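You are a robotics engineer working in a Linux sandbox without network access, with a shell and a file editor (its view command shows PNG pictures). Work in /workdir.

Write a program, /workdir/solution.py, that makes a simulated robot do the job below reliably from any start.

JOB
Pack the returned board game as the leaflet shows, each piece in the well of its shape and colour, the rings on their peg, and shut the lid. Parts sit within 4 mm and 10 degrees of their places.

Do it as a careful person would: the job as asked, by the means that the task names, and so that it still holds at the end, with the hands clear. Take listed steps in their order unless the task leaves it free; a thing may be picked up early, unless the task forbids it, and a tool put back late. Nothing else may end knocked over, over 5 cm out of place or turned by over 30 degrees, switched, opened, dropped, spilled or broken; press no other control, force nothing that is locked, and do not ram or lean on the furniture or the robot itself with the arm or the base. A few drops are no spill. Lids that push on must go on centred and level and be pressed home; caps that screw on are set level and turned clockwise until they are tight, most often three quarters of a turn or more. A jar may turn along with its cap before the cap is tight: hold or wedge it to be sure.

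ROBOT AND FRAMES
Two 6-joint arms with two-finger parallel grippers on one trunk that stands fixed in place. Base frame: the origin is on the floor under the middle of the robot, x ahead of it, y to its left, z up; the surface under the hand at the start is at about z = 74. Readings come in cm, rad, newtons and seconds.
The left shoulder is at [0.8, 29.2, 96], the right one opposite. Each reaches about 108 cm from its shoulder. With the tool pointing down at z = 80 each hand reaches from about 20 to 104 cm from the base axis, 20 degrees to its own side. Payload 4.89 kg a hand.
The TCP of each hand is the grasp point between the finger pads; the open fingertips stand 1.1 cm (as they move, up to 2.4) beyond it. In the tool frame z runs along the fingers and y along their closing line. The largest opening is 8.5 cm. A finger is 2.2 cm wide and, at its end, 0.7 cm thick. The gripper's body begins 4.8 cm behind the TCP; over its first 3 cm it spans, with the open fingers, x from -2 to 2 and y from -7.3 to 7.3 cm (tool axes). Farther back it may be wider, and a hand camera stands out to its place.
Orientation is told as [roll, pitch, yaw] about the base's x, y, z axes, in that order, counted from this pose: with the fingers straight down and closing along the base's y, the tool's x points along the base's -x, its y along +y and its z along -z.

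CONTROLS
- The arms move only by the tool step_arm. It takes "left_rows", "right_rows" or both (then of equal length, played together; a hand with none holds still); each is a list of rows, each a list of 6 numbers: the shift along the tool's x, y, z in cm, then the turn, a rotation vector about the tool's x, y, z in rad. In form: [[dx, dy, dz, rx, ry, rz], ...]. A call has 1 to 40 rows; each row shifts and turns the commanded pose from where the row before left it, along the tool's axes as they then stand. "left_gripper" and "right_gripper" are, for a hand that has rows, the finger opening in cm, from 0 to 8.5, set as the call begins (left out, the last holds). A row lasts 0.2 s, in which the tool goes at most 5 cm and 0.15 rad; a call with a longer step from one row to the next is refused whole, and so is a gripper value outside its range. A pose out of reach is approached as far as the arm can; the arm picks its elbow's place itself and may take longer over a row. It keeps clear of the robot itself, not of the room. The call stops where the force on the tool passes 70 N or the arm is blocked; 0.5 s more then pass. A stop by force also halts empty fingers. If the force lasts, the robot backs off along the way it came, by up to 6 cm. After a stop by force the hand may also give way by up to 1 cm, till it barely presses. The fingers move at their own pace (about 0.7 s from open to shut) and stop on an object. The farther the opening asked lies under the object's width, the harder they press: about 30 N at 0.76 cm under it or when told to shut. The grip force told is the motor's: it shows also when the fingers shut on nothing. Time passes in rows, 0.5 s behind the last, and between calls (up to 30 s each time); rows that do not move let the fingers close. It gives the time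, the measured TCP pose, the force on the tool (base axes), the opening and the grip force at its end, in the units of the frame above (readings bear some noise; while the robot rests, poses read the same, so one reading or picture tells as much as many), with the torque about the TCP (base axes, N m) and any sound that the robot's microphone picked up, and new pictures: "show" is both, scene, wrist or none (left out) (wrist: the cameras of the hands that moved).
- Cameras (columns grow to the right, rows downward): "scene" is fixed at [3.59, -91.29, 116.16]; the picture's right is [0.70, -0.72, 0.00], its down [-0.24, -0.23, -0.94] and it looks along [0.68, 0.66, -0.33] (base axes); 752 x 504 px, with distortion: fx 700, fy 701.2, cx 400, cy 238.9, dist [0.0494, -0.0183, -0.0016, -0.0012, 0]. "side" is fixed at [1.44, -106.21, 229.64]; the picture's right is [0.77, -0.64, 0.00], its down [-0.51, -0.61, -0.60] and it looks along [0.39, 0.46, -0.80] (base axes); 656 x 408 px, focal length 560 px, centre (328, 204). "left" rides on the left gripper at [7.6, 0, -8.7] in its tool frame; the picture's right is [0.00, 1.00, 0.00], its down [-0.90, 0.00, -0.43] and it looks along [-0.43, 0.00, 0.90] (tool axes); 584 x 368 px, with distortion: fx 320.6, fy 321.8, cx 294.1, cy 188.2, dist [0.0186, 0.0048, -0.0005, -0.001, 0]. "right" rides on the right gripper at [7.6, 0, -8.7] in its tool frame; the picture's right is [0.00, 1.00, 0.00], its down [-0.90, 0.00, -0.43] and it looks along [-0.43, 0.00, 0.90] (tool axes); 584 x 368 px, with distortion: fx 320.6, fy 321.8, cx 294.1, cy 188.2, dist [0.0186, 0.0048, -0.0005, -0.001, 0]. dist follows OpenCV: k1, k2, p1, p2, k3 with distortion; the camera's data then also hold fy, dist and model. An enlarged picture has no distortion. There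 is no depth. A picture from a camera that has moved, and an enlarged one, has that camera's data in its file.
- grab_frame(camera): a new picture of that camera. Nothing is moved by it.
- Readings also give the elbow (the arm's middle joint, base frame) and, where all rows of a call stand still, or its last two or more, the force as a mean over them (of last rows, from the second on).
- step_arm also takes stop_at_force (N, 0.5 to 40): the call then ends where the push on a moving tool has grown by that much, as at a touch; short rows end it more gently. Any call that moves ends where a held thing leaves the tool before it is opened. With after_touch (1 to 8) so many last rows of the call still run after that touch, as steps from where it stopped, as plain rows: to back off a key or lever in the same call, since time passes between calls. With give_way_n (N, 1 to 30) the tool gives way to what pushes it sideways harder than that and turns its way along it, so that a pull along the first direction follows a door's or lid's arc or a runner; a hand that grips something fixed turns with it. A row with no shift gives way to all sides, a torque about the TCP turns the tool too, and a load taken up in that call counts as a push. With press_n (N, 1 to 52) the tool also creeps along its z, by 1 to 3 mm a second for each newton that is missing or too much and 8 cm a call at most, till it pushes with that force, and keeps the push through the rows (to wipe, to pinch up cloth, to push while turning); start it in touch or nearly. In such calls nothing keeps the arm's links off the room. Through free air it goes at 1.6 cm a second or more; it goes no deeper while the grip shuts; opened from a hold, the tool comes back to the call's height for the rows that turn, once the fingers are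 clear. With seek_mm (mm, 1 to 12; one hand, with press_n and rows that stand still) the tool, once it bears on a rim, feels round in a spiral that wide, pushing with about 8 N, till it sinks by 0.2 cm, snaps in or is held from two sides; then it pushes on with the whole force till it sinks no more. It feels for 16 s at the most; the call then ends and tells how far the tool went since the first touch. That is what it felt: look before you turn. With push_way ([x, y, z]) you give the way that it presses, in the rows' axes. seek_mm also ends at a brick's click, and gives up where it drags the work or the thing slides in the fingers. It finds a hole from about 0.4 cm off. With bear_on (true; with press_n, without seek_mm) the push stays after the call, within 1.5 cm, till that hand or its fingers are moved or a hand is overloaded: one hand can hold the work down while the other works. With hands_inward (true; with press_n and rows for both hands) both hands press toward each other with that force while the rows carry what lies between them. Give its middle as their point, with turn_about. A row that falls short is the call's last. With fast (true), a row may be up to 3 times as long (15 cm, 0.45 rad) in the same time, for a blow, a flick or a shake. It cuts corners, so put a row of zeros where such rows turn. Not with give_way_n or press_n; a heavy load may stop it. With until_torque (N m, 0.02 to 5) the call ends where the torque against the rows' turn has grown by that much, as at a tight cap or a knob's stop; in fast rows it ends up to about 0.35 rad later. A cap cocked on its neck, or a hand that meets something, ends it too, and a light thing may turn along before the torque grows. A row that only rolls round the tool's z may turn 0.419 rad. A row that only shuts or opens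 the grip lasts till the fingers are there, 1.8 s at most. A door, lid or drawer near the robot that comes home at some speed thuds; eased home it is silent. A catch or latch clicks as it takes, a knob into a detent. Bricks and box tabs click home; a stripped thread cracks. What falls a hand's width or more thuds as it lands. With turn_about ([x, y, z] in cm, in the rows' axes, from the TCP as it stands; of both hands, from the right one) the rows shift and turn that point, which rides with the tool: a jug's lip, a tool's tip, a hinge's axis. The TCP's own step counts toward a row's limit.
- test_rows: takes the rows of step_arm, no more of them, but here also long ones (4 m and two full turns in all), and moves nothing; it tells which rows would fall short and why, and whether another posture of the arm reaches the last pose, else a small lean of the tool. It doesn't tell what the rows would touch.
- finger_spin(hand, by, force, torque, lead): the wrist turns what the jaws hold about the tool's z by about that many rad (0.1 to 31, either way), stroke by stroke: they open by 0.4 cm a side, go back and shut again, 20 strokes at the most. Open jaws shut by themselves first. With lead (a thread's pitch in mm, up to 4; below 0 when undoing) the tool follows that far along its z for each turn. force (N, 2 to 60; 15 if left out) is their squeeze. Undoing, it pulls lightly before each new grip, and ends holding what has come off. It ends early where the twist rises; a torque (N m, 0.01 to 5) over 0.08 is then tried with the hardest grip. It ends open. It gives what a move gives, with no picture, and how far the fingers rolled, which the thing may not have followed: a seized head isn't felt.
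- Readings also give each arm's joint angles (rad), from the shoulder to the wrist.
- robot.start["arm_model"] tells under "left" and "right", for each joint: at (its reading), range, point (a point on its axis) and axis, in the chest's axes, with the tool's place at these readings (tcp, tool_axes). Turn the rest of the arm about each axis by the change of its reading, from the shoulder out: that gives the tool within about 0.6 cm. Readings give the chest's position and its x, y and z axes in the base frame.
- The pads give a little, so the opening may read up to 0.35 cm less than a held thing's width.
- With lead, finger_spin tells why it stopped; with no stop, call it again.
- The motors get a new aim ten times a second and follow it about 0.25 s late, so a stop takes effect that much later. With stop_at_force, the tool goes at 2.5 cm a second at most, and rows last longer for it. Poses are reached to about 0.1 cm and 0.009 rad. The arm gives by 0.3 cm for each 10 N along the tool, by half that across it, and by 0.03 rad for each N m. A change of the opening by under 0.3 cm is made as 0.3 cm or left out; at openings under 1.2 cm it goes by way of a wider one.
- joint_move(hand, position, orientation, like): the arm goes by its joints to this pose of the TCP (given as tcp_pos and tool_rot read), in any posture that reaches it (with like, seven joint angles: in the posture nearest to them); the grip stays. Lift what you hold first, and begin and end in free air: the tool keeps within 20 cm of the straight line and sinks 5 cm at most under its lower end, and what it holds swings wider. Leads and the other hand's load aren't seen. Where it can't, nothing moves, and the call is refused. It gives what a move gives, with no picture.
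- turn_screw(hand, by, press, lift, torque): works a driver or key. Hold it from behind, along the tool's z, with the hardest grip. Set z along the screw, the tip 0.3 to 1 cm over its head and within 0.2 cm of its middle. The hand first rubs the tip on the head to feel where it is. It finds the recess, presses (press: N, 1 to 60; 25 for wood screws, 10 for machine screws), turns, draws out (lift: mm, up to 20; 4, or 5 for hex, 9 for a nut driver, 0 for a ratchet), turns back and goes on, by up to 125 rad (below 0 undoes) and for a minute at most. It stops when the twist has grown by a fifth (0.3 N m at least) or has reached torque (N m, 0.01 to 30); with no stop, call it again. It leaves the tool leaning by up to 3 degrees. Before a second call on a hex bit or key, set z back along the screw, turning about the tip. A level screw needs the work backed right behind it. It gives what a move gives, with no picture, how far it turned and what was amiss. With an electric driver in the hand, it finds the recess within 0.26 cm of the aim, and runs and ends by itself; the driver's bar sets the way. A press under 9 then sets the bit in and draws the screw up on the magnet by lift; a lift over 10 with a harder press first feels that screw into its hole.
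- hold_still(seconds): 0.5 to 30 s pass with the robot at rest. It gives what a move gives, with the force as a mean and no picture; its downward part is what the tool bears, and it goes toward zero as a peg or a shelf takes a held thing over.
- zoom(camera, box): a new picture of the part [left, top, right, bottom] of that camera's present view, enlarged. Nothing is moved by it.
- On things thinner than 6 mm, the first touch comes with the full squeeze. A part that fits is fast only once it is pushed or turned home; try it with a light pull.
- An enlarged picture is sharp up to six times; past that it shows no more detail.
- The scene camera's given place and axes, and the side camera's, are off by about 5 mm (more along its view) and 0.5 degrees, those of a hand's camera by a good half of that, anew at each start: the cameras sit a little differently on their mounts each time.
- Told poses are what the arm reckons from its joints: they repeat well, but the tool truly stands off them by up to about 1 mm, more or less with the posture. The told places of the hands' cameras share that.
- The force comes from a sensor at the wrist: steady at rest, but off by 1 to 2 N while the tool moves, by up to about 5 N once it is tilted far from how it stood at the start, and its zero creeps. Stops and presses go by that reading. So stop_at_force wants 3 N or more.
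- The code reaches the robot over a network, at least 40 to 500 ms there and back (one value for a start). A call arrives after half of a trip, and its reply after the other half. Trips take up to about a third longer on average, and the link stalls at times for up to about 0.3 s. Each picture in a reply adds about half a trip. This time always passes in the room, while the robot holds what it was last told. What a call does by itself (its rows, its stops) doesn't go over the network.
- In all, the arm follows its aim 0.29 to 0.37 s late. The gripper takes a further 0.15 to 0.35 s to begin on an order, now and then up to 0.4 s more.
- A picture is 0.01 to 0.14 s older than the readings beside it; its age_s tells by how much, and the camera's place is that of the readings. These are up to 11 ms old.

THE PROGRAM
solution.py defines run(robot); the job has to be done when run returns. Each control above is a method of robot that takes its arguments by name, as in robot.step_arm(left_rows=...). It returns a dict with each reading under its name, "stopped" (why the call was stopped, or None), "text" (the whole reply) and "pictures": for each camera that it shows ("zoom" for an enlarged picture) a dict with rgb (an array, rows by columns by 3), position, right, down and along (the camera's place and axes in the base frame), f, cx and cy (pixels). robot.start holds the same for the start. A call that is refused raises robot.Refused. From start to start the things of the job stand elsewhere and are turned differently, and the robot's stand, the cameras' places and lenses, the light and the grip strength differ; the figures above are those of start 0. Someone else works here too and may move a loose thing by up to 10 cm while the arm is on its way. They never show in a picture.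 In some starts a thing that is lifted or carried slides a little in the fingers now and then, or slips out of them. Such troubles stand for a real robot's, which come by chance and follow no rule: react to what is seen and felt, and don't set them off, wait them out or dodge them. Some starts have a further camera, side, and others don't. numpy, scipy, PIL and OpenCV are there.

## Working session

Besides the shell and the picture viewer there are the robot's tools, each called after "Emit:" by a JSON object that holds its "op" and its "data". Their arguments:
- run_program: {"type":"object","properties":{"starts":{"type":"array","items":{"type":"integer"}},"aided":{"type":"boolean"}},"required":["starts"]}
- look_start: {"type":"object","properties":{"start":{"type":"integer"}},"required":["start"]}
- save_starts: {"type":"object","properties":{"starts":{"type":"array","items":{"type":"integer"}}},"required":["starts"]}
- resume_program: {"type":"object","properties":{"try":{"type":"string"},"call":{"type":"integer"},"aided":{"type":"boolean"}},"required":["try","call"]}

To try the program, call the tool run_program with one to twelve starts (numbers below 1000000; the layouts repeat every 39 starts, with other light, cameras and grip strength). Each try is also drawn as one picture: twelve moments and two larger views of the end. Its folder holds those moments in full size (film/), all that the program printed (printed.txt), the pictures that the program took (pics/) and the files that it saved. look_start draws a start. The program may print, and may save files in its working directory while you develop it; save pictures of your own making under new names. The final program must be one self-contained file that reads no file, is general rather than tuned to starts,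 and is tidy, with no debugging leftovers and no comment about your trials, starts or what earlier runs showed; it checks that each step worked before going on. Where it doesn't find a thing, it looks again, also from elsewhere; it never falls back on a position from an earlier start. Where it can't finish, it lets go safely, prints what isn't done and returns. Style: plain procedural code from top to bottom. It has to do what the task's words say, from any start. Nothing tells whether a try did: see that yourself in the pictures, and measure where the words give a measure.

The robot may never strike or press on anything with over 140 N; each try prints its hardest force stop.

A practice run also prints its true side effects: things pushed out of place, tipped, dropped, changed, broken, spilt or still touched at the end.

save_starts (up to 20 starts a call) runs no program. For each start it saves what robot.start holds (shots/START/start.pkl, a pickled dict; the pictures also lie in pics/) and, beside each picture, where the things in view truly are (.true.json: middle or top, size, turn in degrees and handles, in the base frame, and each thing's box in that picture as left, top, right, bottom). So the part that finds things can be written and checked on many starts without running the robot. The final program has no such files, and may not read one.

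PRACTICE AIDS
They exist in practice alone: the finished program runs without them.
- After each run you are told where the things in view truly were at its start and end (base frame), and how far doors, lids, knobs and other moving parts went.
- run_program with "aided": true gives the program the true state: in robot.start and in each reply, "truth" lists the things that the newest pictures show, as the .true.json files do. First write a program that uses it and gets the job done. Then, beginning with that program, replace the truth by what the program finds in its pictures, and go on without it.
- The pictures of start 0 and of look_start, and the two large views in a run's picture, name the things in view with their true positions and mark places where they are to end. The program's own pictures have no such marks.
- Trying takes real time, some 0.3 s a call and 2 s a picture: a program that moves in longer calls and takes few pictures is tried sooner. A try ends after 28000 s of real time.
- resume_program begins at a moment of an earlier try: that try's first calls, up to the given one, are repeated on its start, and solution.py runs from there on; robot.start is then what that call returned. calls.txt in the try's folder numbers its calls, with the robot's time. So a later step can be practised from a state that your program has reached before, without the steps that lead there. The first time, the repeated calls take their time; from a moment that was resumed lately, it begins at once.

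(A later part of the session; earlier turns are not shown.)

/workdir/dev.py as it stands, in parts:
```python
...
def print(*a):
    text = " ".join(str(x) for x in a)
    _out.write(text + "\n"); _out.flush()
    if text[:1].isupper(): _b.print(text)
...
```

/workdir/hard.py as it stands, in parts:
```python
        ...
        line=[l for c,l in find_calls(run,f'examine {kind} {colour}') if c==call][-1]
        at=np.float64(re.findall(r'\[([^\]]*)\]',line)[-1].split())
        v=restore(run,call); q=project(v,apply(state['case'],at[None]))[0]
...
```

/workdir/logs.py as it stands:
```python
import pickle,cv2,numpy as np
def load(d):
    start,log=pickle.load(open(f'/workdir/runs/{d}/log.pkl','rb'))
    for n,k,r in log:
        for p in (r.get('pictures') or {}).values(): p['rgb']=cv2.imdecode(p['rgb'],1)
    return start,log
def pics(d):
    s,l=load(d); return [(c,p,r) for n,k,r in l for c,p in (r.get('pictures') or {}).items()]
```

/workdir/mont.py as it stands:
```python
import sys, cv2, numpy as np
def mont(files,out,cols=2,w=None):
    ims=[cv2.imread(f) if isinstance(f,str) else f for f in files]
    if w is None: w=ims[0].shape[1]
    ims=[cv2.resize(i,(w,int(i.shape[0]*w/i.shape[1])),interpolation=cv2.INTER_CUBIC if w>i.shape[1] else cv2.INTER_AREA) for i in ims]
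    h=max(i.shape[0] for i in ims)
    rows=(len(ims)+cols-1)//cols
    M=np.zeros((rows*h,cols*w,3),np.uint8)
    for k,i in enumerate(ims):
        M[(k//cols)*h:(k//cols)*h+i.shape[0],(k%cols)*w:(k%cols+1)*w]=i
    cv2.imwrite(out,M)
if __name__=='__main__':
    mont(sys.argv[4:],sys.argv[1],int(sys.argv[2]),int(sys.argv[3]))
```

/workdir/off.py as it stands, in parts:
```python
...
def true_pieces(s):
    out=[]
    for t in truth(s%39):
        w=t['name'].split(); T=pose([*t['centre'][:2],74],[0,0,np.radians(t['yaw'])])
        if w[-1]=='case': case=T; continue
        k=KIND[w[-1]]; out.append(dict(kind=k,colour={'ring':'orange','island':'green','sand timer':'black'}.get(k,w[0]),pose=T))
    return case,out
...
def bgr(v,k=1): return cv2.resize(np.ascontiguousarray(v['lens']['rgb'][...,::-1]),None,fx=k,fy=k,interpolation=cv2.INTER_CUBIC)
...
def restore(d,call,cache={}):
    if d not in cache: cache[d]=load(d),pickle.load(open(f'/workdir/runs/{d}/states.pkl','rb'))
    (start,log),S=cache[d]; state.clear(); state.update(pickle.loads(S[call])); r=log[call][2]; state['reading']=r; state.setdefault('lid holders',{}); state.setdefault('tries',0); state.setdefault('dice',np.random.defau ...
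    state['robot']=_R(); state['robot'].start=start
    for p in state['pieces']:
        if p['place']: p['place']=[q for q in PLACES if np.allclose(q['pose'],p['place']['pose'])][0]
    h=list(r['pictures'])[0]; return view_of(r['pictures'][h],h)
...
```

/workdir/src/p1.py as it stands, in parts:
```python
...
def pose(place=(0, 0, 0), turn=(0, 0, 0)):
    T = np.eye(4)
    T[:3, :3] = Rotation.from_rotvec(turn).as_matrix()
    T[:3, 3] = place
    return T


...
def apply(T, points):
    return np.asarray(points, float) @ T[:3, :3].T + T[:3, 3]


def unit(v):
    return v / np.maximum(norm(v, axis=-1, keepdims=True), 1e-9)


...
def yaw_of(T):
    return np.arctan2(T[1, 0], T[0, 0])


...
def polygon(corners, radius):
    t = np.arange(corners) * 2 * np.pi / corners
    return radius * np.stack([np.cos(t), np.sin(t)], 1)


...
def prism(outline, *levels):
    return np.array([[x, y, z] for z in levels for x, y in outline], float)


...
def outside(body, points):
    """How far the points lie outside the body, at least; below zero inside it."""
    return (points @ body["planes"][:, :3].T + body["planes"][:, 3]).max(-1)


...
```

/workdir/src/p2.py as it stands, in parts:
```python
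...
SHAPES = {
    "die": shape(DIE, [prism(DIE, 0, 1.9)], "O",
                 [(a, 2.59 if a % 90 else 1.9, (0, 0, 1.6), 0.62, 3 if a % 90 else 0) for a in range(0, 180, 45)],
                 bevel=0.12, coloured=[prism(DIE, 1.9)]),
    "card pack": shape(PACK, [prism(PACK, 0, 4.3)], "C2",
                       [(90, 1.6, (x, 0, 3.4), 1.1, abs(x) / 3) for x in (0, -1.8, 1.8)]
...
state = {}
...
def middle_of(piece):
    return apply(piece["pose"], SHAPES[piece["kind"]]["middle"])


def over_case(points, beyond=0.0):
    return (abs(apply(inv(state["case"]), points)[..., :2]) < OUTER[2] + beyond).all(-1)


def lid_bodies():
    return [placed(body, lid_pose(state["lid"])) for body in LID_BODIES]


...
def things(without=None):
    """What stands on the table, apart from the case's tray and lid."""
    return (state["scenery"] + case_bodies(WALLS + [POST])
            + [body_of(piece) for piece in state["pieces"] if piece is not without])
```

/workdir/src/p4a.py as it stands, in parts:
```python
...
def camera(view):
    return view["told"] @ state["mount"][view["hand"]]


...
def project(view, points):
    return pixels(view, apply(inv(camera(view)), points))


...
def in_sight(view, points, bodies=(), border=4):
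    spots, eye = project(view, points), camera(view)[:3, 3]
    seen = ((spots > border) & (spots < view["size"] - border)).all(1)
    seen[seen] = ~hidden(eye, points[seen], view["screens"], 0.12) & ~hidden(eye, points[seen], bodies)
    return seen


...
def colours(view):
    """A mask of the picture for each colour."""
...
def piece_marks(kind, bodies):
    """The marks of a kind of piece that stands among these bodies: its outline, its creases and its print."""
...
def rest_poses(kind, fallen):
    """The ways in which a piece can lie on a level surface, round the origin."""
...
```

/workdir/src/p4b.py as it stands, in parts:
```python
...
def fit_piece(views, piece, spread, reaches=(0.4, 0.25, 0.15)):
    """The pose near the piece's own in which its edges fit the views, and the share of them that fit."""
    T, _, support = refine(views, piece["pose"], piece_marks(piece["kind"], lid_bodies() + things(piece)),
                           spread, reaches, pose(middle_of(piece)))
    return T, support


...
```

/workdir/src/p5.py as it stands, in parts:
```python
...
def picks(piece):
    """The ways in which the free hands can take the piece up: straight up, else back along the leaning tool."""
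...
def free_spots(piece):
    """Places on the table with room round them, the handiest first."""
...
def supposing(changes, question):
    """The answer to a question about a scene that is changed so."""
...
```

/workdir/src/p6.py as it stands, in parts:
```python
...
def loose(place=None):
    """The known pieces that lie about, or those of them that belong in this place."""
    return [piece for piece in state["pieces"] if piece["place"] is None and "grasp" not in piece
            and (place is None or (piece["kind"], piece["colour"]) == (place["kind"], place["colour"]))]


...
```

```bash
cd /workdir; export OMP_NUM_THREADS=1; cat > h2.py <<'E'
exec(open('hard.py').read().split("if __name__")[0])
restore('016_start15',440); p=[p for p in loose() if p['kind']=='island' and over_case(middle_of(p))][0]; state['tries']=0
P=picks(p); spots=free_spots(p); print(np.array(spots)[:,:2].round().tolist(), state['case'][:3,3], np.degrees(yaw_of(state['case'])))
lying=[T for T in rest_poses('island',True) if abs(T[2,2])<0.5][::2]
print(len(lying), lying[0].round(2))
for q in P:
    T=p['pose']@q['grasp']; 
    if -T[2,2]<0.8: print(q['hand'],q['width'],'y in piece',q['grasp'][:3,1].round(2),'z',q['grasp'][:3,2].round(2), q['grasp'][:3,3].round(2), round(q['cost'],1))
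E
python3 h2.py | head -50
```

```text
[[60.0, 20.0], [68.0, 20.0], [76.0, 20.0], [68.0, 28.0], [64.0, -30.0], [84.0, 20.0], [76.0, 28.0], [72.0, -30.0], [62.0, 36.0], [58.0, -38.0], [72.0, 34.0], [68.0, -36.0], [84.0, 28.0], [58.0, 42.0]] [71.68 -5.21 74.  ] -90.09449968604409
12 [[ 1.    0.    0.    0.  ]
 [ 0.    0.   -1.    0.9 ]
 [ 0.    1.    0.    1.82]
 [ 0.    0.    0.    1.  ]]
left 4.17 y in piece [-1. -0.  0.] z [-0.    0.74  0.68] [-0.   -0.98 -0.82] 9.9
left 4.17 y in piece [-1. -0.  0.] z [-0.    0.82  0.57] [-0.   -1.21 -0.67] 11.7
left 3.64 y in piece [-0.87 -0.5  -0.  ] z [-0.32  0.55  0.77] [ 0.39 -0.68 -0.99] 5.7
left 3.64 y in piece [-0.87 -0.5  -0.  ] z [-0.37  0.64  0.68] [ 0.52 -0.9  -0.87] 6.3
left 3.64 y in piece [-0. -1.  0.] z [-0.74  0.    0.67] [ 1.05  0.   -0.85] 9.8
right 4.17 y in piece [-1. -0.  0.] z [-0.    0.74  0.68] [-0.   -0.98 -0.82] 12.2
right 4.17 y in piece [-1. -0.  0.] z [-0.    0.82  0.57] [-0.   -1.21 -0.67] 15.5
right 4.17 y in piece [-0.5  -0.87  0.  ] z [-0.55  0.32  0.77] [ 0.65 -0.37 -0.94] 8.1
right 4.17 y in piece [-0.5  -0.87  0.  ] z [-0.64  0.37  0.67] [ 0.86 -0.5  -0.82] 8.8
right 3.64 y in piece [-0. -1.  0.] z [-0.74  0.    0.67] [ 1.05  0.   -0.85] 9.5
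right 3.64 y in piece [-0. -1.  0.] z [-0.83  0.    0.56] [ 1.29  0.   -0.69] 12.7
```

```bash
cd /workdir; export OMP_NUM_THREADS=1; cat > h3.py <<'E'
exec(open('hard.py').read().split("if __name__")[0])
H=[('016_start9',771,'beacon','yellow'),('016_start12',429,'ring','orange'),('016_start12',759,'beacon','green'),('016_start13',131,'boat','red'),
('016_start14',379,'ring','orange'),('016_start14',460,'island','green'),('016_start15',403,'island','green'),('016_start15',639,'beacon','yellow'),('016_start19',329,'ring','orange'),('016_start20',117,'die','white')]
def hard_states():
    for run,call,kind,colour in H:
        for cc in sorted(pickle.load(open(f'runs/{run}/states.pkl','rb'))):
            if cc>call:
                restore(run,cc); L=[p for p in loose() if (p['kind'],p['colour'])==(kind,colour) and over_case(middle_of(p))]
                if L and not any(state['load'].values()): break
        state['tries']=0; state['unseen'][:]=False
        for p in L: yield run,cc,p
if __name__=='__main__':
  for run,cc,p in hard_states():
    t=time.time(); n=len(picks(p)); t=time.time()-t
    res=[]
    for q in state['pieces']:
        if q is not p and norm(middle_of(q)-middle_of(p))<8:
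            k=supposing({'pieces':[x for x in state['pieces'] if x is not q]},lambda:len(picks(p)))
            if k>n: res.append((q['kind'],k,len(picks(q))))
    sh=[]
    for d in polygon(8,2.0):
        T=state['case']@pose((*d,0))@inv(state['case'])@p['pose']; m={**p,'pose':T}
        tall=things(p); gap=min(outside(b,apply(T,SHAPES[p['kind']]['skin'][:,:3])).min() for b in tall)
        if gap>-0.5:
            sh.append((d.round().tolist(),round(gap,1),supposing({'pieces':[m if x is p else x for x in state['pieces']]},lambda:len(picks(m)))))
    print(run,cc,p['kind'],apply(inv(state['case']),middle_of(p)).round(1),'picks',n,round(t,1),'\n   remove',res,'\n   shift',sh,flush=True)
E
python3 h3.py | sed 's/np.float64//g'
```

```text
016_start9 795 beacon [14.7  8.2  1.6] picks 0 0.6 
   remove [] 
   shift [([2.0, 0.0], (-0.3), 409), ([1.0, 1.0], (-0.3), 117), ([0.0, 2.0], (-0.3), 0), ([-1.0, 1.0], (-0.2), 5), ([-2.0, 0.0], (0.3), 98), ([-1.0, -1.0], (-0.4), 1), ([-0.0, -2.0], (0.1), 0), ([1.0, -1.0], (-0.3), 443)]
016_start12 431 ring [10.2  1.   1.7] picks 0 0.6 
   remove [] 
   shift [([2.0, 0.0], (-0.3), 0), ([1.0, 1.0], (-0.5), 0), ([-1.0, 1.0], (-0.4), 85), ([-2.0, 0.0], (-0.4), 12)]
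016_start12 784 beacon [-0.9 -4.5  1.7] picks 0 0.4 
   remove [('card pack', 16, 1337)] 
   shift [([2.0, 0.0], (0.3), 0), ([-2.0, 0.0], (0.2), 4)]
016_start13 154 boat [-13.5  -4.9   2.2] picks 0 0.1 
   remove [] 
   shift [([2.0, 0.0], (-0.0), 93), ([1.0, 1.0], (1.4), 9), ([0.0, 2.0], (-0.0), 0), ([-1.0, 1.0], (-0.3), 115), ([-2.0, 0.0], (-0.3), 84)]
016_start14 396 ring [9.1 1.1 1.6] picks 0 0.8 
   remove [('sand timer', 22, 776)] 
   shift [([2.0, 0.0], (-0.3), 75), ([1.0, 1.0], (-0.5), 2), ([0.0, 2.0], (-0.4), 82), ([-1.0, -1.0], (0.1), 0)]
016_start14 479 island [-9.4  1.2  2.6] picks 0 0.2 
   remove [('island', 41, 238), ('boat', 60, 45)] 
   shift [([1.0, -1.0], (-0.1), 0)]
016_start15 405 island [-7.   7.8  2.2] picks 78 0.6 
   remove [] 
   shift [([2.0, 0.0], (0.7), 93), ([1.0, 1.0], (-0.3), 5), ([0.0, 2.0], (-0.3), 0), ([-1.0, 1.0], (-0.3), 5), ([-2.0, 0.0], (0.7), 84), ([-1.0, -1.0], (2.1), 435), ([-0.0, -2.0], (2.7), 358), ([1.0, -1.0], (2.1), 506)]
016_start15 665 beacon [2.4 8.5 2.2] picks 0 0.5 
   remove [('beacon', 74, 106)] 
   shift [([2.0, 0.0], (0.2), 111), ([1.0, 1.0], (-0.3), 0), ([0.0, 2.0], (-0.3), 0), ([-1.0, 1.0], (-0.3), 0), ([-0.0, -2.0], (-0.4), 25), ([1.0, -1.0], (1.1), 32)]
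016_start19 356 ring [14.   7.9  1.2] picks 0 1.5 
   remove [] 
   shift [([2.0, 0.0], (-0.3), 13), ([1.0, 1.0], (-0.3), 0), ([0.0, 2.0], (-0.3), 0), ([-1.0, 1.0], (-0.3), 0), ([-2.0, 0.0], (0.4), 2), ([-1.0, -1.0], (-0.4), 0), ([-0.0, -2.0], (-0.3), 0), ([1.0, -1.0], (-0.3), 0)]
016_start20 129 die [14.2 -7.9  1.8] picks 78 0.4 
   remove [] 
   shift [([2.0, 0.0], (-0.3), 149), ([1.0, 1.0], (-0.3), 0), ([0.0, 2.0], (0.6), 76), ([-1.0, 1.0], (2.0), 296), ([-2.0, 0.0], (1.4), 90), ([-1.0, -1.0], (-0.0), 0), ([-0.0, -2.0], (-0.3), 0), ([1.0, -1.0], (-0.3), 0)]
```

```bash
cd /workdir; cat c9.py; cat t4.py; ls shots/11 shots/11/pics; cat truth.py
```

```text
exec(open('off.py').read())
def well_ok(place):
    p=dict(kind=place['kind'],pose=seats(place)[0]); G=grasps(p); best=np.inf
    for h in HANDS:
        tools=p['pose']@np.array([g for g,_,_ in G]); op=np.array([w+SNUG for _,w,_ in G]).round(1)
        c=stroke_costs(h,tools,op,np.tile(UP*5.7,(len(G),1)),obstacles(h))+[c for _,_,c in G]; best=min(best,c.min())
    return best
if __name__=='__main__':
  for s in map(int,sys.argv[1:]):
    state['case'],P=true_pieces(s); state.update({'tries':0,'dice':np.random.default_rng(0),'lid':np.radians(115),'open':np.radians(115),'lid holders':{},'scenery':[],'pieces':[]}); state['reading']=pickle.load(open(f'shots/{s}/start.pkl','rb'))
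    bad=[]
    for n,pl in enumerate(PLACES):
        c=well_ok(pl)
        if c>6: bad.append((n,round(c,1)))
        state['pieces'].append(dict(kind=pl['kind'],pose=seats(pl)[0]))
    state['pieces']=P; H=lid_holds(); far=[]
    for p in P:
        if not picks(p):
            n=max([len(supposing({'lid':0.25,'lid holders':{h:cage(x,0.25)}},lambda:picks(p))) for h,x in {(h,x[0],x[4]):(h,x) for h,x in H[::-1]}.values()]+[0])
            far.append((p['kind'],p['pose'][:2,3].round().tolist(),n))
    print(s,state['case'][:2,3],round(np.degrees(yaw_of(state['case']))),len(H),bad,far,flush=True)
exec(open('c9.py').read().split("if __name__")[0])
s=11; C,P=true_pieces(s); state.update({'tries':0,'dice':np.random.default_rng(0),'lid':np.radians(115),'open':np.radians(115),'lid holders':{},'scenery':[],'pieces':[]}); state['reading']=pickle.load(open(f'shots/{s}/start.pkl','rb'))
print([(p['kind'],apply(inv(C),p['pose'][:3,3])[:2].round().tolist()) for p in P if over_case(p['pose'][:3,3],12) if state.update(case=C) is None] if state.update(case=C) is None else 0)
for dx,dy,a in [(0,0,0),(-4.3,0,0),(-3,3,0),(0,4.3,0),(-3,-3,0),(-4,0,20),(-4,0,-20),(-3,3,20),(-3,3,-20),(0,0,25),(0,0,-25),(-3,3,10),(-3,3,-10),(-8,4,0),(-10,0,0),(-6,8,0)]:
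    state['case']=shifted(C@pose(turn=np.radians(a)*UP),(dx,dy,0)); state['pieces']=[]; out=[]
    for n,pl in enumerate(PLACES):
        c=well_ok(pl)
        if c>3: out.append((n,round(float(c),1)))
        state['pieces'].append(dict(kind=pl['kind'],pose=seats(pl)[0]))
    print(dx,dy,a,out,len(lid_holds()))
shots/11:
pics
start.pkl

shots/11/pics:
000_left.json
000_left.png
000_left.true.json
000_right.json
000_right.png
000_right.true.json
000_scene.json
000_scene.png
000_scene.true.json
000_side.json
000_side.png
000_side.true.json
import json,glob,numpy as np
def truth(s):
    T={}
    for f in glob.glob(f'/workdir/shots/{s}/pics/*.true.json'):
        for t in json.load(open(f))['things']:
            T[(t['name'],tuple(t['centre']))]=t
    return list(T.values())
if __name__=='__main__':
  mind=[]
  for s in range(39):
    T=truth(s); c=[t for t in T if 'case' in t['name']][0]; a=np.radians(c['yaw']); R=np.array([[np.cos(a),np.sin(a)],[-np.sin(a),np.cos(a)]])
    out=[]
    for t in T:
        if t is c: continue
        p=np.array(t['centre'][:2]); u,v=R@(p-c['centre'][:2]); d=min(np.hypot(*(p-[6,42])),np.hypot(*(p-[6,-42])))
        if (abs(u)<21 and v>9) or d>92: out.append(f"{t['name'].split()[-1]} u{u:.0f} v{v:.1f} d{d:.0f}")
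        mind.append((max(abs(u)-16.6,abs(v)-11.1),t['name']))
    print(s,c['yaw'],'; '.join(out))
  print(sorted(mind)[:5])
```

```bash
cd /workdir; export OMP_NUM_THREADS=1; python3 -c "
exec(open('off.py').read())
ims=[cv2.imread(f'shots/{s}/pics/000_{c}.png') for s in (11,23) for c in ('side','scene')]
mont(ims,'v/a.png',2,800)
for s in range(39):
    C,P=true_pieces(s); print(s,C[:2,3].round(),round(np.degrees(yaw_of(C))),end=' | ')
"
```

```text
0 [ 72. -15.] -90 | 1 [ 70. -11.] -6 | 2 [72. -0.] 180 | 3 [ 78. -13.] -94 | 4 [74. -6.] -91 | 5 [74. -6.] -84 | 6 [75.  6.] -93 | 7 [73. -5.] -89 | 8 [81. -6.] -90 | 9 [79. -4.] -175 | 10 [76.  4.] -90 | 11 [ 91. -13.] 175 | 12 [76.  0.] -90 | 13 [75. -6.] -95 | 14 [76.  8.] -98 | 15 [72. -5.] -90 | 16 [82.  1.] -106 | 17 [71.  0.] -91 | 18 [75. -6.] -83 | 19 [74.  6.] -84 | 20 [73. -4.] -82 | 21 [78. -6.] -89 | 22 [78. -3.] -87 | 23 [81. -1.] -86 | 24 [73.  0.] -92 | 25 [69.  6.] -92 | 26 [79. -7.] -89 | 27 [84.  1.] -92 | 28 [74.  2.] -91 | 29 [76.  6.] -103 | 30 [ 72. -10.] -90 | 31 [74. -8.] -94 | 32 [69. -9.] -91 | 33 [82.  5.] -90 | 34 [ 83. -18.] 91 | 35 [74.  5.] -95 | 36 [79. -3.] -90 | 37 [68. -7.] -90 | 38 [83. -7.] 88 | 
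```

View /workdir/v/a.png

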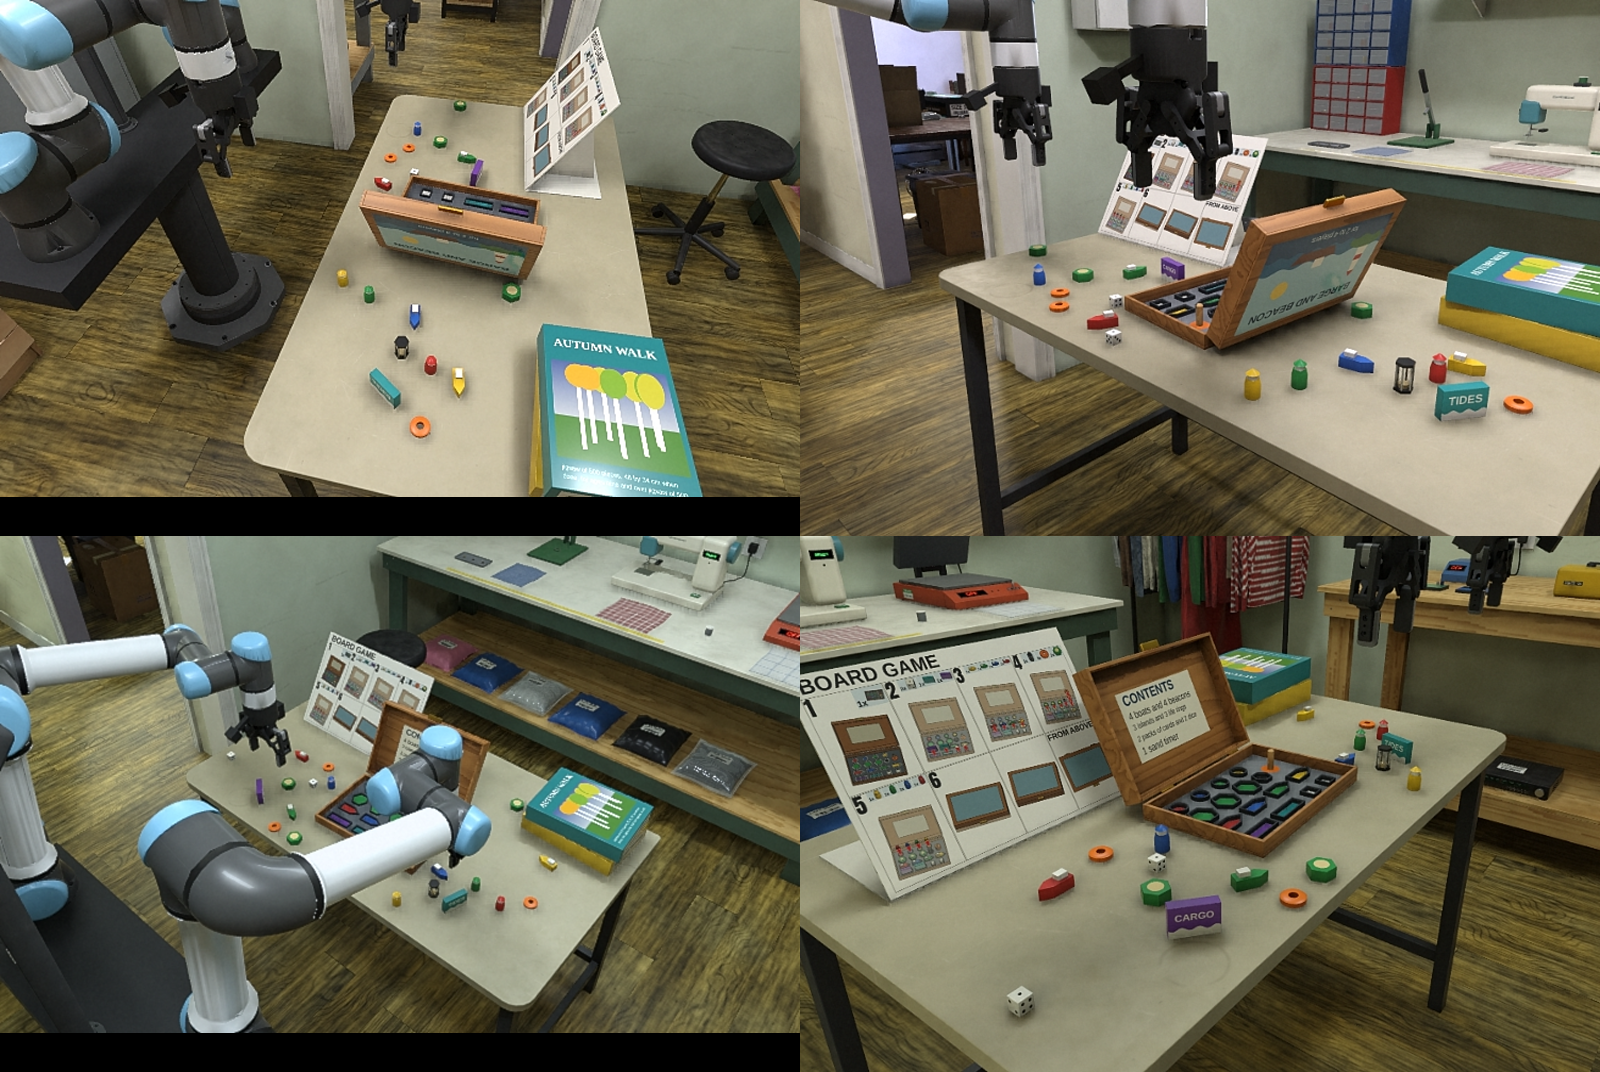

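```bash
cd /workdir; export OMP_NUM_THREADS=1; N=200 FROM=230 SKIP='picture|heard|slipped|<call' python3 odd.py 016_start16 | grep -n -A14 "sand timer" | head -40 | cut -c1-140;  N=200 SKIP='picture|heard|slipped|<call' python3 odd.py 016_start20 | head -70 | cut -c1-140
```

```text
2: 245 TESTDROP #black sand timer 635.9
3- 245 at [84.5 -3.7 80.4] [4. 3.7 6.4] 656.3 
4: 262 examine sand timer black 4 [0.35, 0.34] [-2.6 1.9 2.5] 58 
5: 262 search sand timer [94. -4. 75.] 150 None 
6: 262 search sand timer [ 92. -12. 75.] 150 None 
7: 262 search sand timer [96. 4. 75.] 150 None 
8: 265 search sand timer [ 78. -16. 75.] 150 right 
9: 265 search sand timer [100. -8. 75.] 150 None 
10: 267 search sand timer [70. 6. 75.] 150 right 
11: 270 search sand timer [102. 0. 75.] 150 right 
12: 270 search sand timer [ 92. -20. 75.] 150 None 
13: 273 search sand timer [ 98. -16. 75.] 150 right 
14: 273 search sand timer [100. 10. 75.] 150 None 
15: 275 search sand timer [106. -4. 75.] 150 right 
16: 278 search sand timer [106. 4. 75.] 144 right 
17: 280 search sand timer [100. -22. 75.] 139 right 
18: 283 search sand timer [108. 10. 75.] 136 left 
19: 286 search sand timer [106. -22. 75.] 120 right 
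20: 289 search sand timer [106. 16. 75.] 117 left 
21- 289 no plan [] 
22- 289 behind 0 91 ((15.223373741763593), 'right', ([ 1. , 19.5 , 0.96, -0.35, 1. ])) 
23- 294 ajar 0.73 0.13 
24: 297 search sand timer [94. -4. 75.] 100 None 
25: 297 search sand timer [ 92. -12. 75.] 94 None 
26: 297 search sand timer [96. 4. 75.] 91 None 
27: 297 search sand timer [98. 12. 75.] 88 None 
28: 297 search sand timer [108. -22. 75.] 86 None 
29: 299 search sand timer [80. 28. 75.] 82 left 
30: 299 search sand timer [114. 22. 75.] 66 None 
31: 299 search sand timer [114. 30. 75.] 54 None 
32: 299 search sand timer [114. 38. 75.] 42 None 
33: 299 search sand timer [114. 46. 75.] 30 None 
34: 299 search sand timer [114. 54. 75.] 18 None 
35: 301 search sand timer [84. 62. 75.] 6 left 
36: 301 search sand timer [118. 60. 75.] 4 None 
37- 307 raised 115.1 115.1 0.0 
38: 307 search sand timer [92. -8. 75.] 83 None 
39: 307 search sand timer [96. 0. 75.] 77 None 
40: 307 search sand timer [ 90. -16. 75.] 74 None 
41: 307 search sand timer [98. 8. 75.] 72 None 
== 016_start20
  48 down r 6 [-0.01 -0. 0.55] #white die 126.0
  65 TESTDROP #white die 194.4
  65 at [ 66.4 -13.4 80.3] [ 8.1 -7.6 6.3] 221.3 
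  82 examine die white 4 [0.67, 0.46] [13.7 -6.3 2. ] 43 
  88 examine die white 6 [0.58, 0.38] [14. -6.3 1.7] 46 
  90 fit 0.21 False 0.22 
  96 examine die white 4 [0.6, 0.47] [14.6 -6.8 1.8] 48 
 100 examine die white 6 [0.63, 0.46] [14.5 -7.1 1.7] 37 
 100 take right [ 69. -18.2] 0 0.0 0.0 33 7.7 
 102 fit 0.37 False 0.22 
 102 bad grip r 7 (right hand): 3.17 0.5 [ 0.04 -0.02 0.39] 
 113 examine die white 3 [0.75, 0.46] [14.8 -8.1 2.1] 47 
 117 examine die white 5 [0.71, 0.43] [14.3 -8. 1.5] 33 
 117 no plan [(([ 67., -20.]), (0.71))] 
 123 examine die white 3 [0.71, 0.55] [14.2 -8.3 1.7] 44 
 127 examine die white 5 [0.73, 0.48] [14.2 -7.9 1.8] 34 
 129 bad grip None 1.16 7.5 [0.1 0.07 0.28] 
 141 examine die white 3 [0.76, 0.48] [14.3 -8.4 1.5] 24 
 145 examine die white 5 [0.72, 0.44] [14.4 -8.4 1.7] 38 
 145 no plan [(([ 66., -20.]), (0.72))] 
 151 examine die white 3 [0.72, 0.54] [14.2 -8.5 1.8] 38 
 155 examine die white 5 [0.73, 0.42] [14.4 -8.3 1.6] 42 
 155 no plan [(([ 67., -20.]), (0.73))] 
 252 TESTDROP #yellow boat 742.4
 252 at [ 73. -17.1 80.4] [12.8 -1.6 6.4] 774.8 
 270 examine boat yellow 4 [0.59, 0.34] [12.4 -2.7 2.2] 63 
 274 examine boat yellow 6 [0.61, 0.29] [12.5 -2.7 2.2] 63 
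 274 no plan [(([ 73., -17.]), (0.61))] 
 280 examine boat yellow 3 [0.62, 0.29] [12.4 -2.7 2.3] 63 
 285 examine boat yellow 5 [0.62, 0.32] [12.4 -2.7 2.3] 63 
 287 take right [ 73.2 -16.8] 0.62 0.07 0.01 6 10.9 
 294 relayed [ 58. -20. 74.] 1.0 
 321 TESTDROP #black sand timer 961.5
 321 at [ 71.8 -45.7 80.3] [40.9 -7.3 6.3] 983.4 
 338 examine sand timer black 4 [0.55, 0.0] [ 58.7 -14.8 6.9] 68 
 342 examine sand timer black 6 [0.47, 0.0] [46.6 -7.9 2.3] 29 
 351 load 0.4 0.49 [-0.29 0.03 0.43] [-0. 0.01 -0. ] 
 354 load 0.39 0.51 [-0.74 -0.01 0.36] [ 0. 0.22 -0. ] 
 360 load 0.58 0.72 [-0.24 -0.01 0.34] [-0. 0.02 -0. ] 
 360 down None [-0.08 -0.05 -0.48] 
 366 seated 0.34 [ 0.04 -0.12 0. ] 
 373 examine sand timer black 4 [0.51, 0.35] [ 7.5 -1. 2.2] 78 
 378 examine sand timer black 6 [0.5, 0.33] [ 7.6 -1. 2.3] 78 
 378 no plan [(([ 75., -11.]), (0.5))] 
 384 examine sand timer black 3 [0.44, 0.4] [11.3 1.9 3.1] 40 
 389 examine sand timer black 5 [0.41, 0.38] [7.4 1.4 2.5] 54 
 392 search sand timer [ 74. -22. 75.] 150 right 
 394 search sand timer [ 62. -16. 75.] 150 right 
 394 search sand timer [ 86. -10. 75.] 150 None 
 394 search sand timer [86. -2. 75.] 150 None 
 394 search sand timer [ 88. -18. 75.] 150 None 
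 398 search sand timer [92. -6. 75.] 150 left 
 398 search sand timer [84. 6. 75.] 150 None 
 402 search sand timer [ 94. -12. 75.] 150 right 
 405 search sand timer [72. 14. 75.] 150 right 
 407 search sand timer [ 62. -36. 75.] 150 right 
 410 search sand timer [96. 2. 75.] 150 right 
 412 search sand timer [ 80. -22. 75.] 150 right 
 412 search sand timer [84. 14. 75.] 150 None 
 414 search sand timer [ 86. -38. 75.] 150 right 
 417 search sand timer [108. 2. 75.] 150 right 
 417 search sand timer [94. 22. 75.] 150 None 
 417 no plan [] 
 423 examine sand timer black 3 [0.34, 0.45] [6.2 2.7 2.7] 4 
 427 examine sand timer black 5 [0.5, 0.4] [ 7.5 -1. 2.2] 78 
 427 no plan [(([ 75., -11.]), (0.5))] 
 433 examine sand timer black 3 [0.42, 0.38] [7.5 1.8 2.9] 33 
 438 examine sand timer black 5 [0.4, 0.34] [7.5 1.3 2.9] 40 
 440 search sand timer [ 74. -22. 75.] 150 right Exception ignored on flushing sys.stdout:
BrokenPipeError: [Errno 32] Broken pipe
```

```bash
cd /workdir; export OMP_NUM_THREADS=1; grep -E "picture at call (25|26|33|34|36|37)[0-9]," runs/016_start16/dev.txt | tr -d '\n'; echo; grep -E "picture at call (33|34|36|37)[0-9]," runs/016_start20/dev.txt | tr -d '\n'; cat > h4.py <<'E'
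exec(open('off.py').read())
def calls_between(run,a,b): return [c for c in sorted(pickle.load(open(f'runs/{run}/states.pkl','rb'))) if a<=c<=b]
ims=[]
for run,a,b,at in (('016_start16',250,262,(4,3,2)),('016_start20',366,378,(7.5,-1,2)),('016_start20',330,342,(46,-8,2))):
    for c in calls_between(run,a,b)[-4:]:
        v=restore(run,c); q=project(v,apply(state['case'],[at]))[0]
        im=bgr(v,2); x,y=np.int32(q*2).clip(0,[1168,736]); im=cv2.copyMakeBorder(im,300,300,300,300,0)[y+300-190:y+300+190,x+300-230:x+300+230].copy()
        cv2.putText(im,f'{run[4:]} {c}',(5,20),0,0.6,(0,255,255),2); ims.append(im)
mont(ims,'v/a.png',4,None)
E
python3 h4.py
```

```text
  [picture at call 256, t 664.9]  [picture at call 258, t 669.3]  [picture at call 260, t 676.0]  [picture at call 262, t 681.2]  [picture at call 265, t 696.8]  [picture at call 267, t 702.6]  [picture at call 331, t 975.1]  [picture at call 333, t 979.2]  [picture at call 335, t 983.7]  [picture at call 339, t 1001.5]  [picture at call 342, t 1016.6]  [picture at call 344, t 1025.9]  [picture at call 348, t 1045.0]  [picture at call 362, t 1128.3]  [picture at call 364, t 1135.6]  [picture at call 366, t 1144.8]  [picture at call 369, t 1156.8]  [picture at call 371, t 1161.5]  [picture at call 373, t 1164.4]  [picture at call 376, t 1170.6]  [picture at call 379, t 1176.6]
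  [picture at call 332, t 992.7]  [picture at call 334, t 997.6]  [picture at call 336, t 1002.5]  [picture at call 338, t 1011.6]  [picture at call 340, t 1017.8]  [picture at call 342, t 1027.3]  [picture at call 344, t 1036.5]  [picture at call 360, t 1069.4]  [picture at call 366, t 1081.1]  [picture at call 368, t 1088.3]  [picture at call 371, t 1100.0]  [picture at call 373, t 1104.7]  [picture at call 375, t 1114.6]  [picture at call 378, t 1128.7]
```

View /workdir/v/a.png

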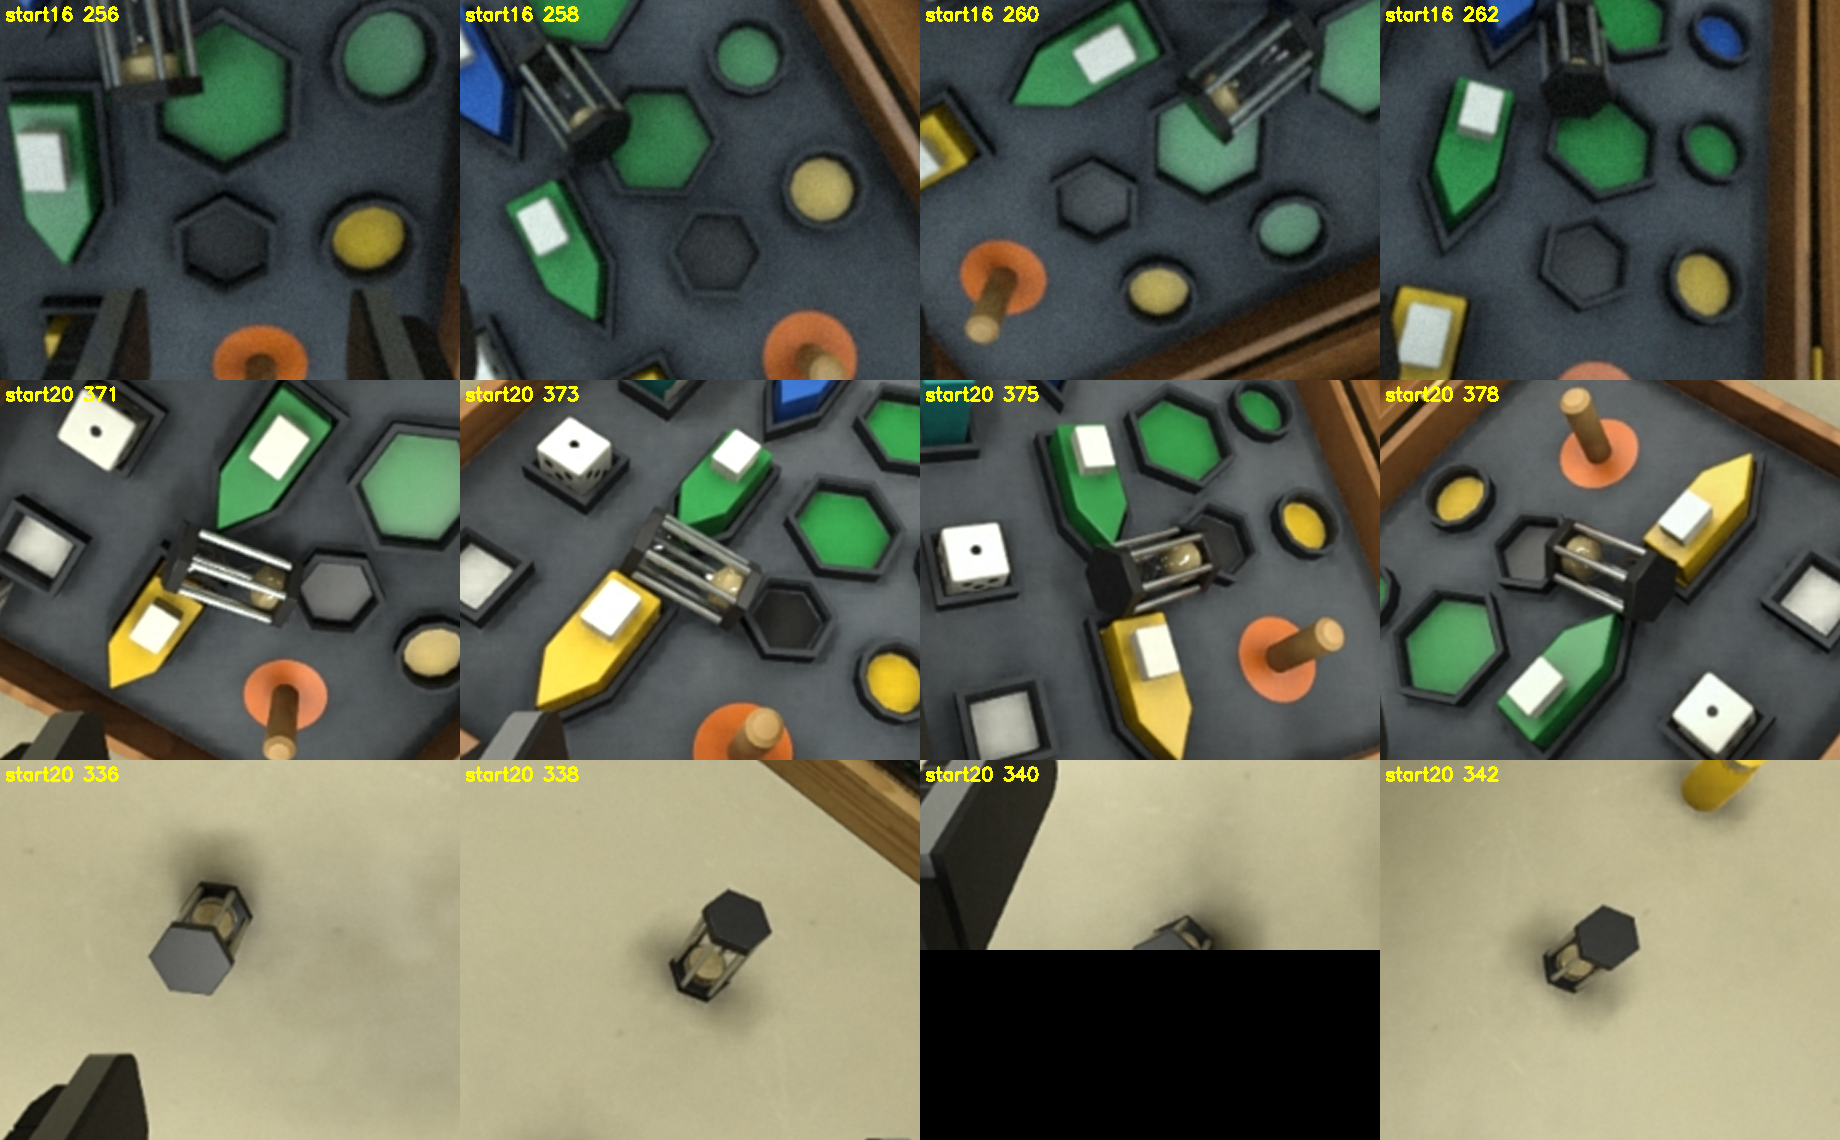

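```bash
cd /workdir; export OMP_NUM_THREADS=1; cat > h5.py <<'E'
exec(open('off.py').read())
def calls_of(run): return sorted(pickle.load(open(f'runs/{run}/states.pkl','rb')))
def crop(v,at,half=3.6,size=460,over=None):
    q=project(v,[at])[0]; sc=v['lens']['f']/norm(camera(v)[:3,3]-at); k=size/(2*half*sc)
    M=np.array([[k,0,size/2-k*q[0]],[0,k,size/2-k*q[1]]]); im=cv2.warpAffine(np.ascontiguousarray(v['lens']['rgb'][...,::-1]),M,(size,size),flags=cv2.INTER_CUBIC)
    for P,col in over or ():
        if len(P):
          for p in project(v,P): cv2.circle(im,tuple(np.int32((M@[*p,1])*16)),18,col,-1,cv2.LINE_AA,4)
    return im
if __name__=='__main__':
  out=[]
  for kind in ('sand timer','ring'):
    best=[]
    for run in ('014_start1','014_start2','014_start3','014_start5','014_start7'):
        for c in calls_of(run)[20:]:
            v=restore(run,c)
            for p in state['pieces']:
                if p['kind']==kind and 'grasp' not in p:
                    m=middle_of(p); e=camera(v)[:3,3]
                    if in_sight(v,m[None],things(p)+lid_bodies(),40)[0]: best.append((norm(e-m)*(0.3+unit(e-m)[2]),run,c,m))
    best.sort(key=lambda e:e[0])
    for _,run,c,m in best[:8:2]:
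        v=restore(run,c); p=min(state['pieces'],key=lambda p:norm(middle_of(p)-m)); print(kind,run,c,norm(camera(v)[:3,3]-m).round(1),unit(camera(v)[:3,3]-m)[2].round(2))
        T,s=fit_piece([v],p,(0.2,0.2,0,0,0,0.1))
        over=[(apply(T,piece_marks(kind,[])(v,T)[:,:3]),(255,0,255))]
        if kind!='ring': over+=[(apply(T,prism(polygon(6,1.1),1,1.6,2.2,2.8,3.4)),(0,255,0)),(apply(T,[[0,0,z] for z in (0.5,1,1.5,2)]),(0,0,255))]
        out.append(crop(v,m,over=over))
  mont(out,'v/a.png',4,None)
E
python3 h5.py
```

```text
sand timer 014_start5 464 10.1 0.86
sand timer 014_start7 383 11.7 0.98
sand timer 014_start1 430 12.5 0.93
sand timer 014_start5 277 13.2 0.88
ring 014_start5 266 17.8 0.83
ring 014_start3 270 18.2 0.87
ring 014_start7 297 18.2 0.87
ring 014_start2 317 18.4 0.87
```

View /workdir/v/a.png

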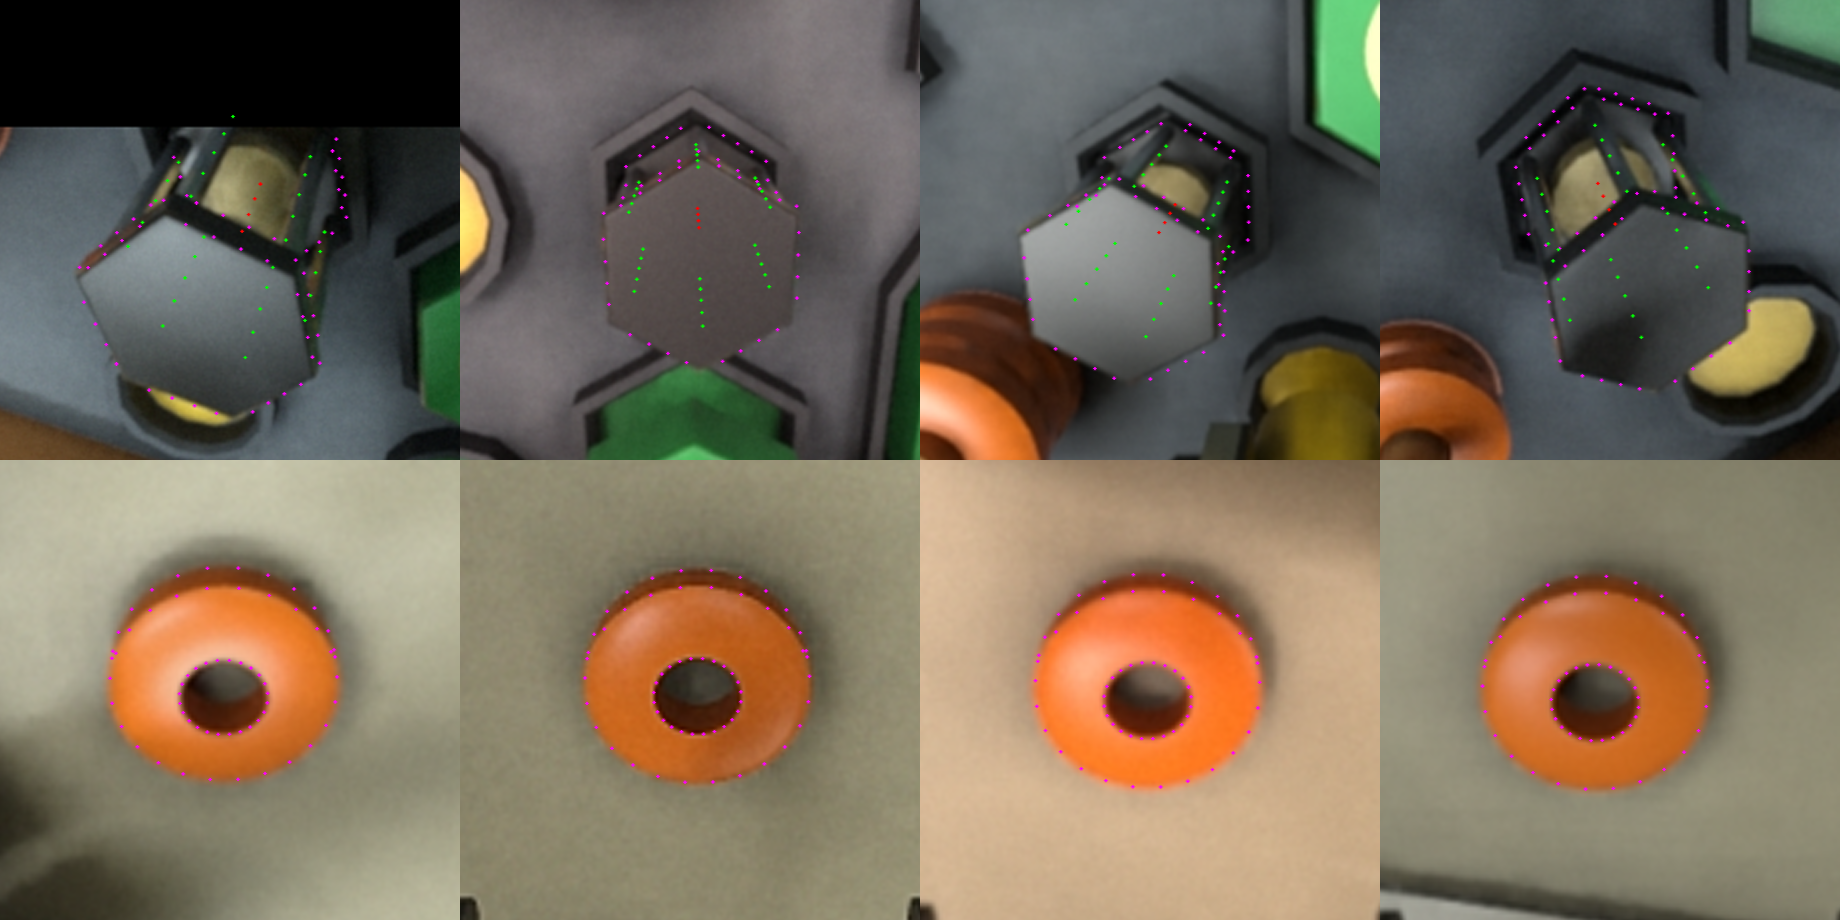

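```bash
cd /workdir; export OMP_NUM_THREADS=1; cat > h6.py <<'E'
exec(open('h5.py').read().split("if __name__")[0])
out=[]
for run,calls,at in (('016_start16',(256,258,260,262),(-1,1.5,2.3)),('016_start20',(371,373,375,378),(7.5,-1,2)),('016_start20',(332,336,338,342),(46.3,-7.9,2.2))):
    A=[];B=[]
    for c in calls:
        v=restore(run,c); m=apply(state['case'],at); A.append(crop(v,m,7,330))
        rgb=v['rgb']/state['tint'][v['hand']]; hue,pur,light=cv2.split(cv2.cvtColor(rgb,cv2.COLOR_RGB2HSV))
        sc=v['lens']['f']/norm(camera(v)[:3,3]-m); k=int(0.55*sc)|1
        g=rgb.min(2); K=cv2.getStructuringElement(cv2.MORPH_ELLIPSE,(k,k))
        top=cv2.morphologyEx(g,cv2.MORPH_TOPHAT,K)
        sand=(abs(hue-45)<20)&(pur>0.2)&(pur<0.65)
        im=np.uint8(np.stack([(top*900).clip(0,255)*(pur<0.3), 120*colours(v)['black'], 255*sand],-1))
        B.append(crop({**v,'lens':{**v['lens'],'rgb':im}},m,7,330))
    out+=A+B
mont(out,'v/a.png',8,230)
E
python3 h6.py
```

```text
(no output)
```

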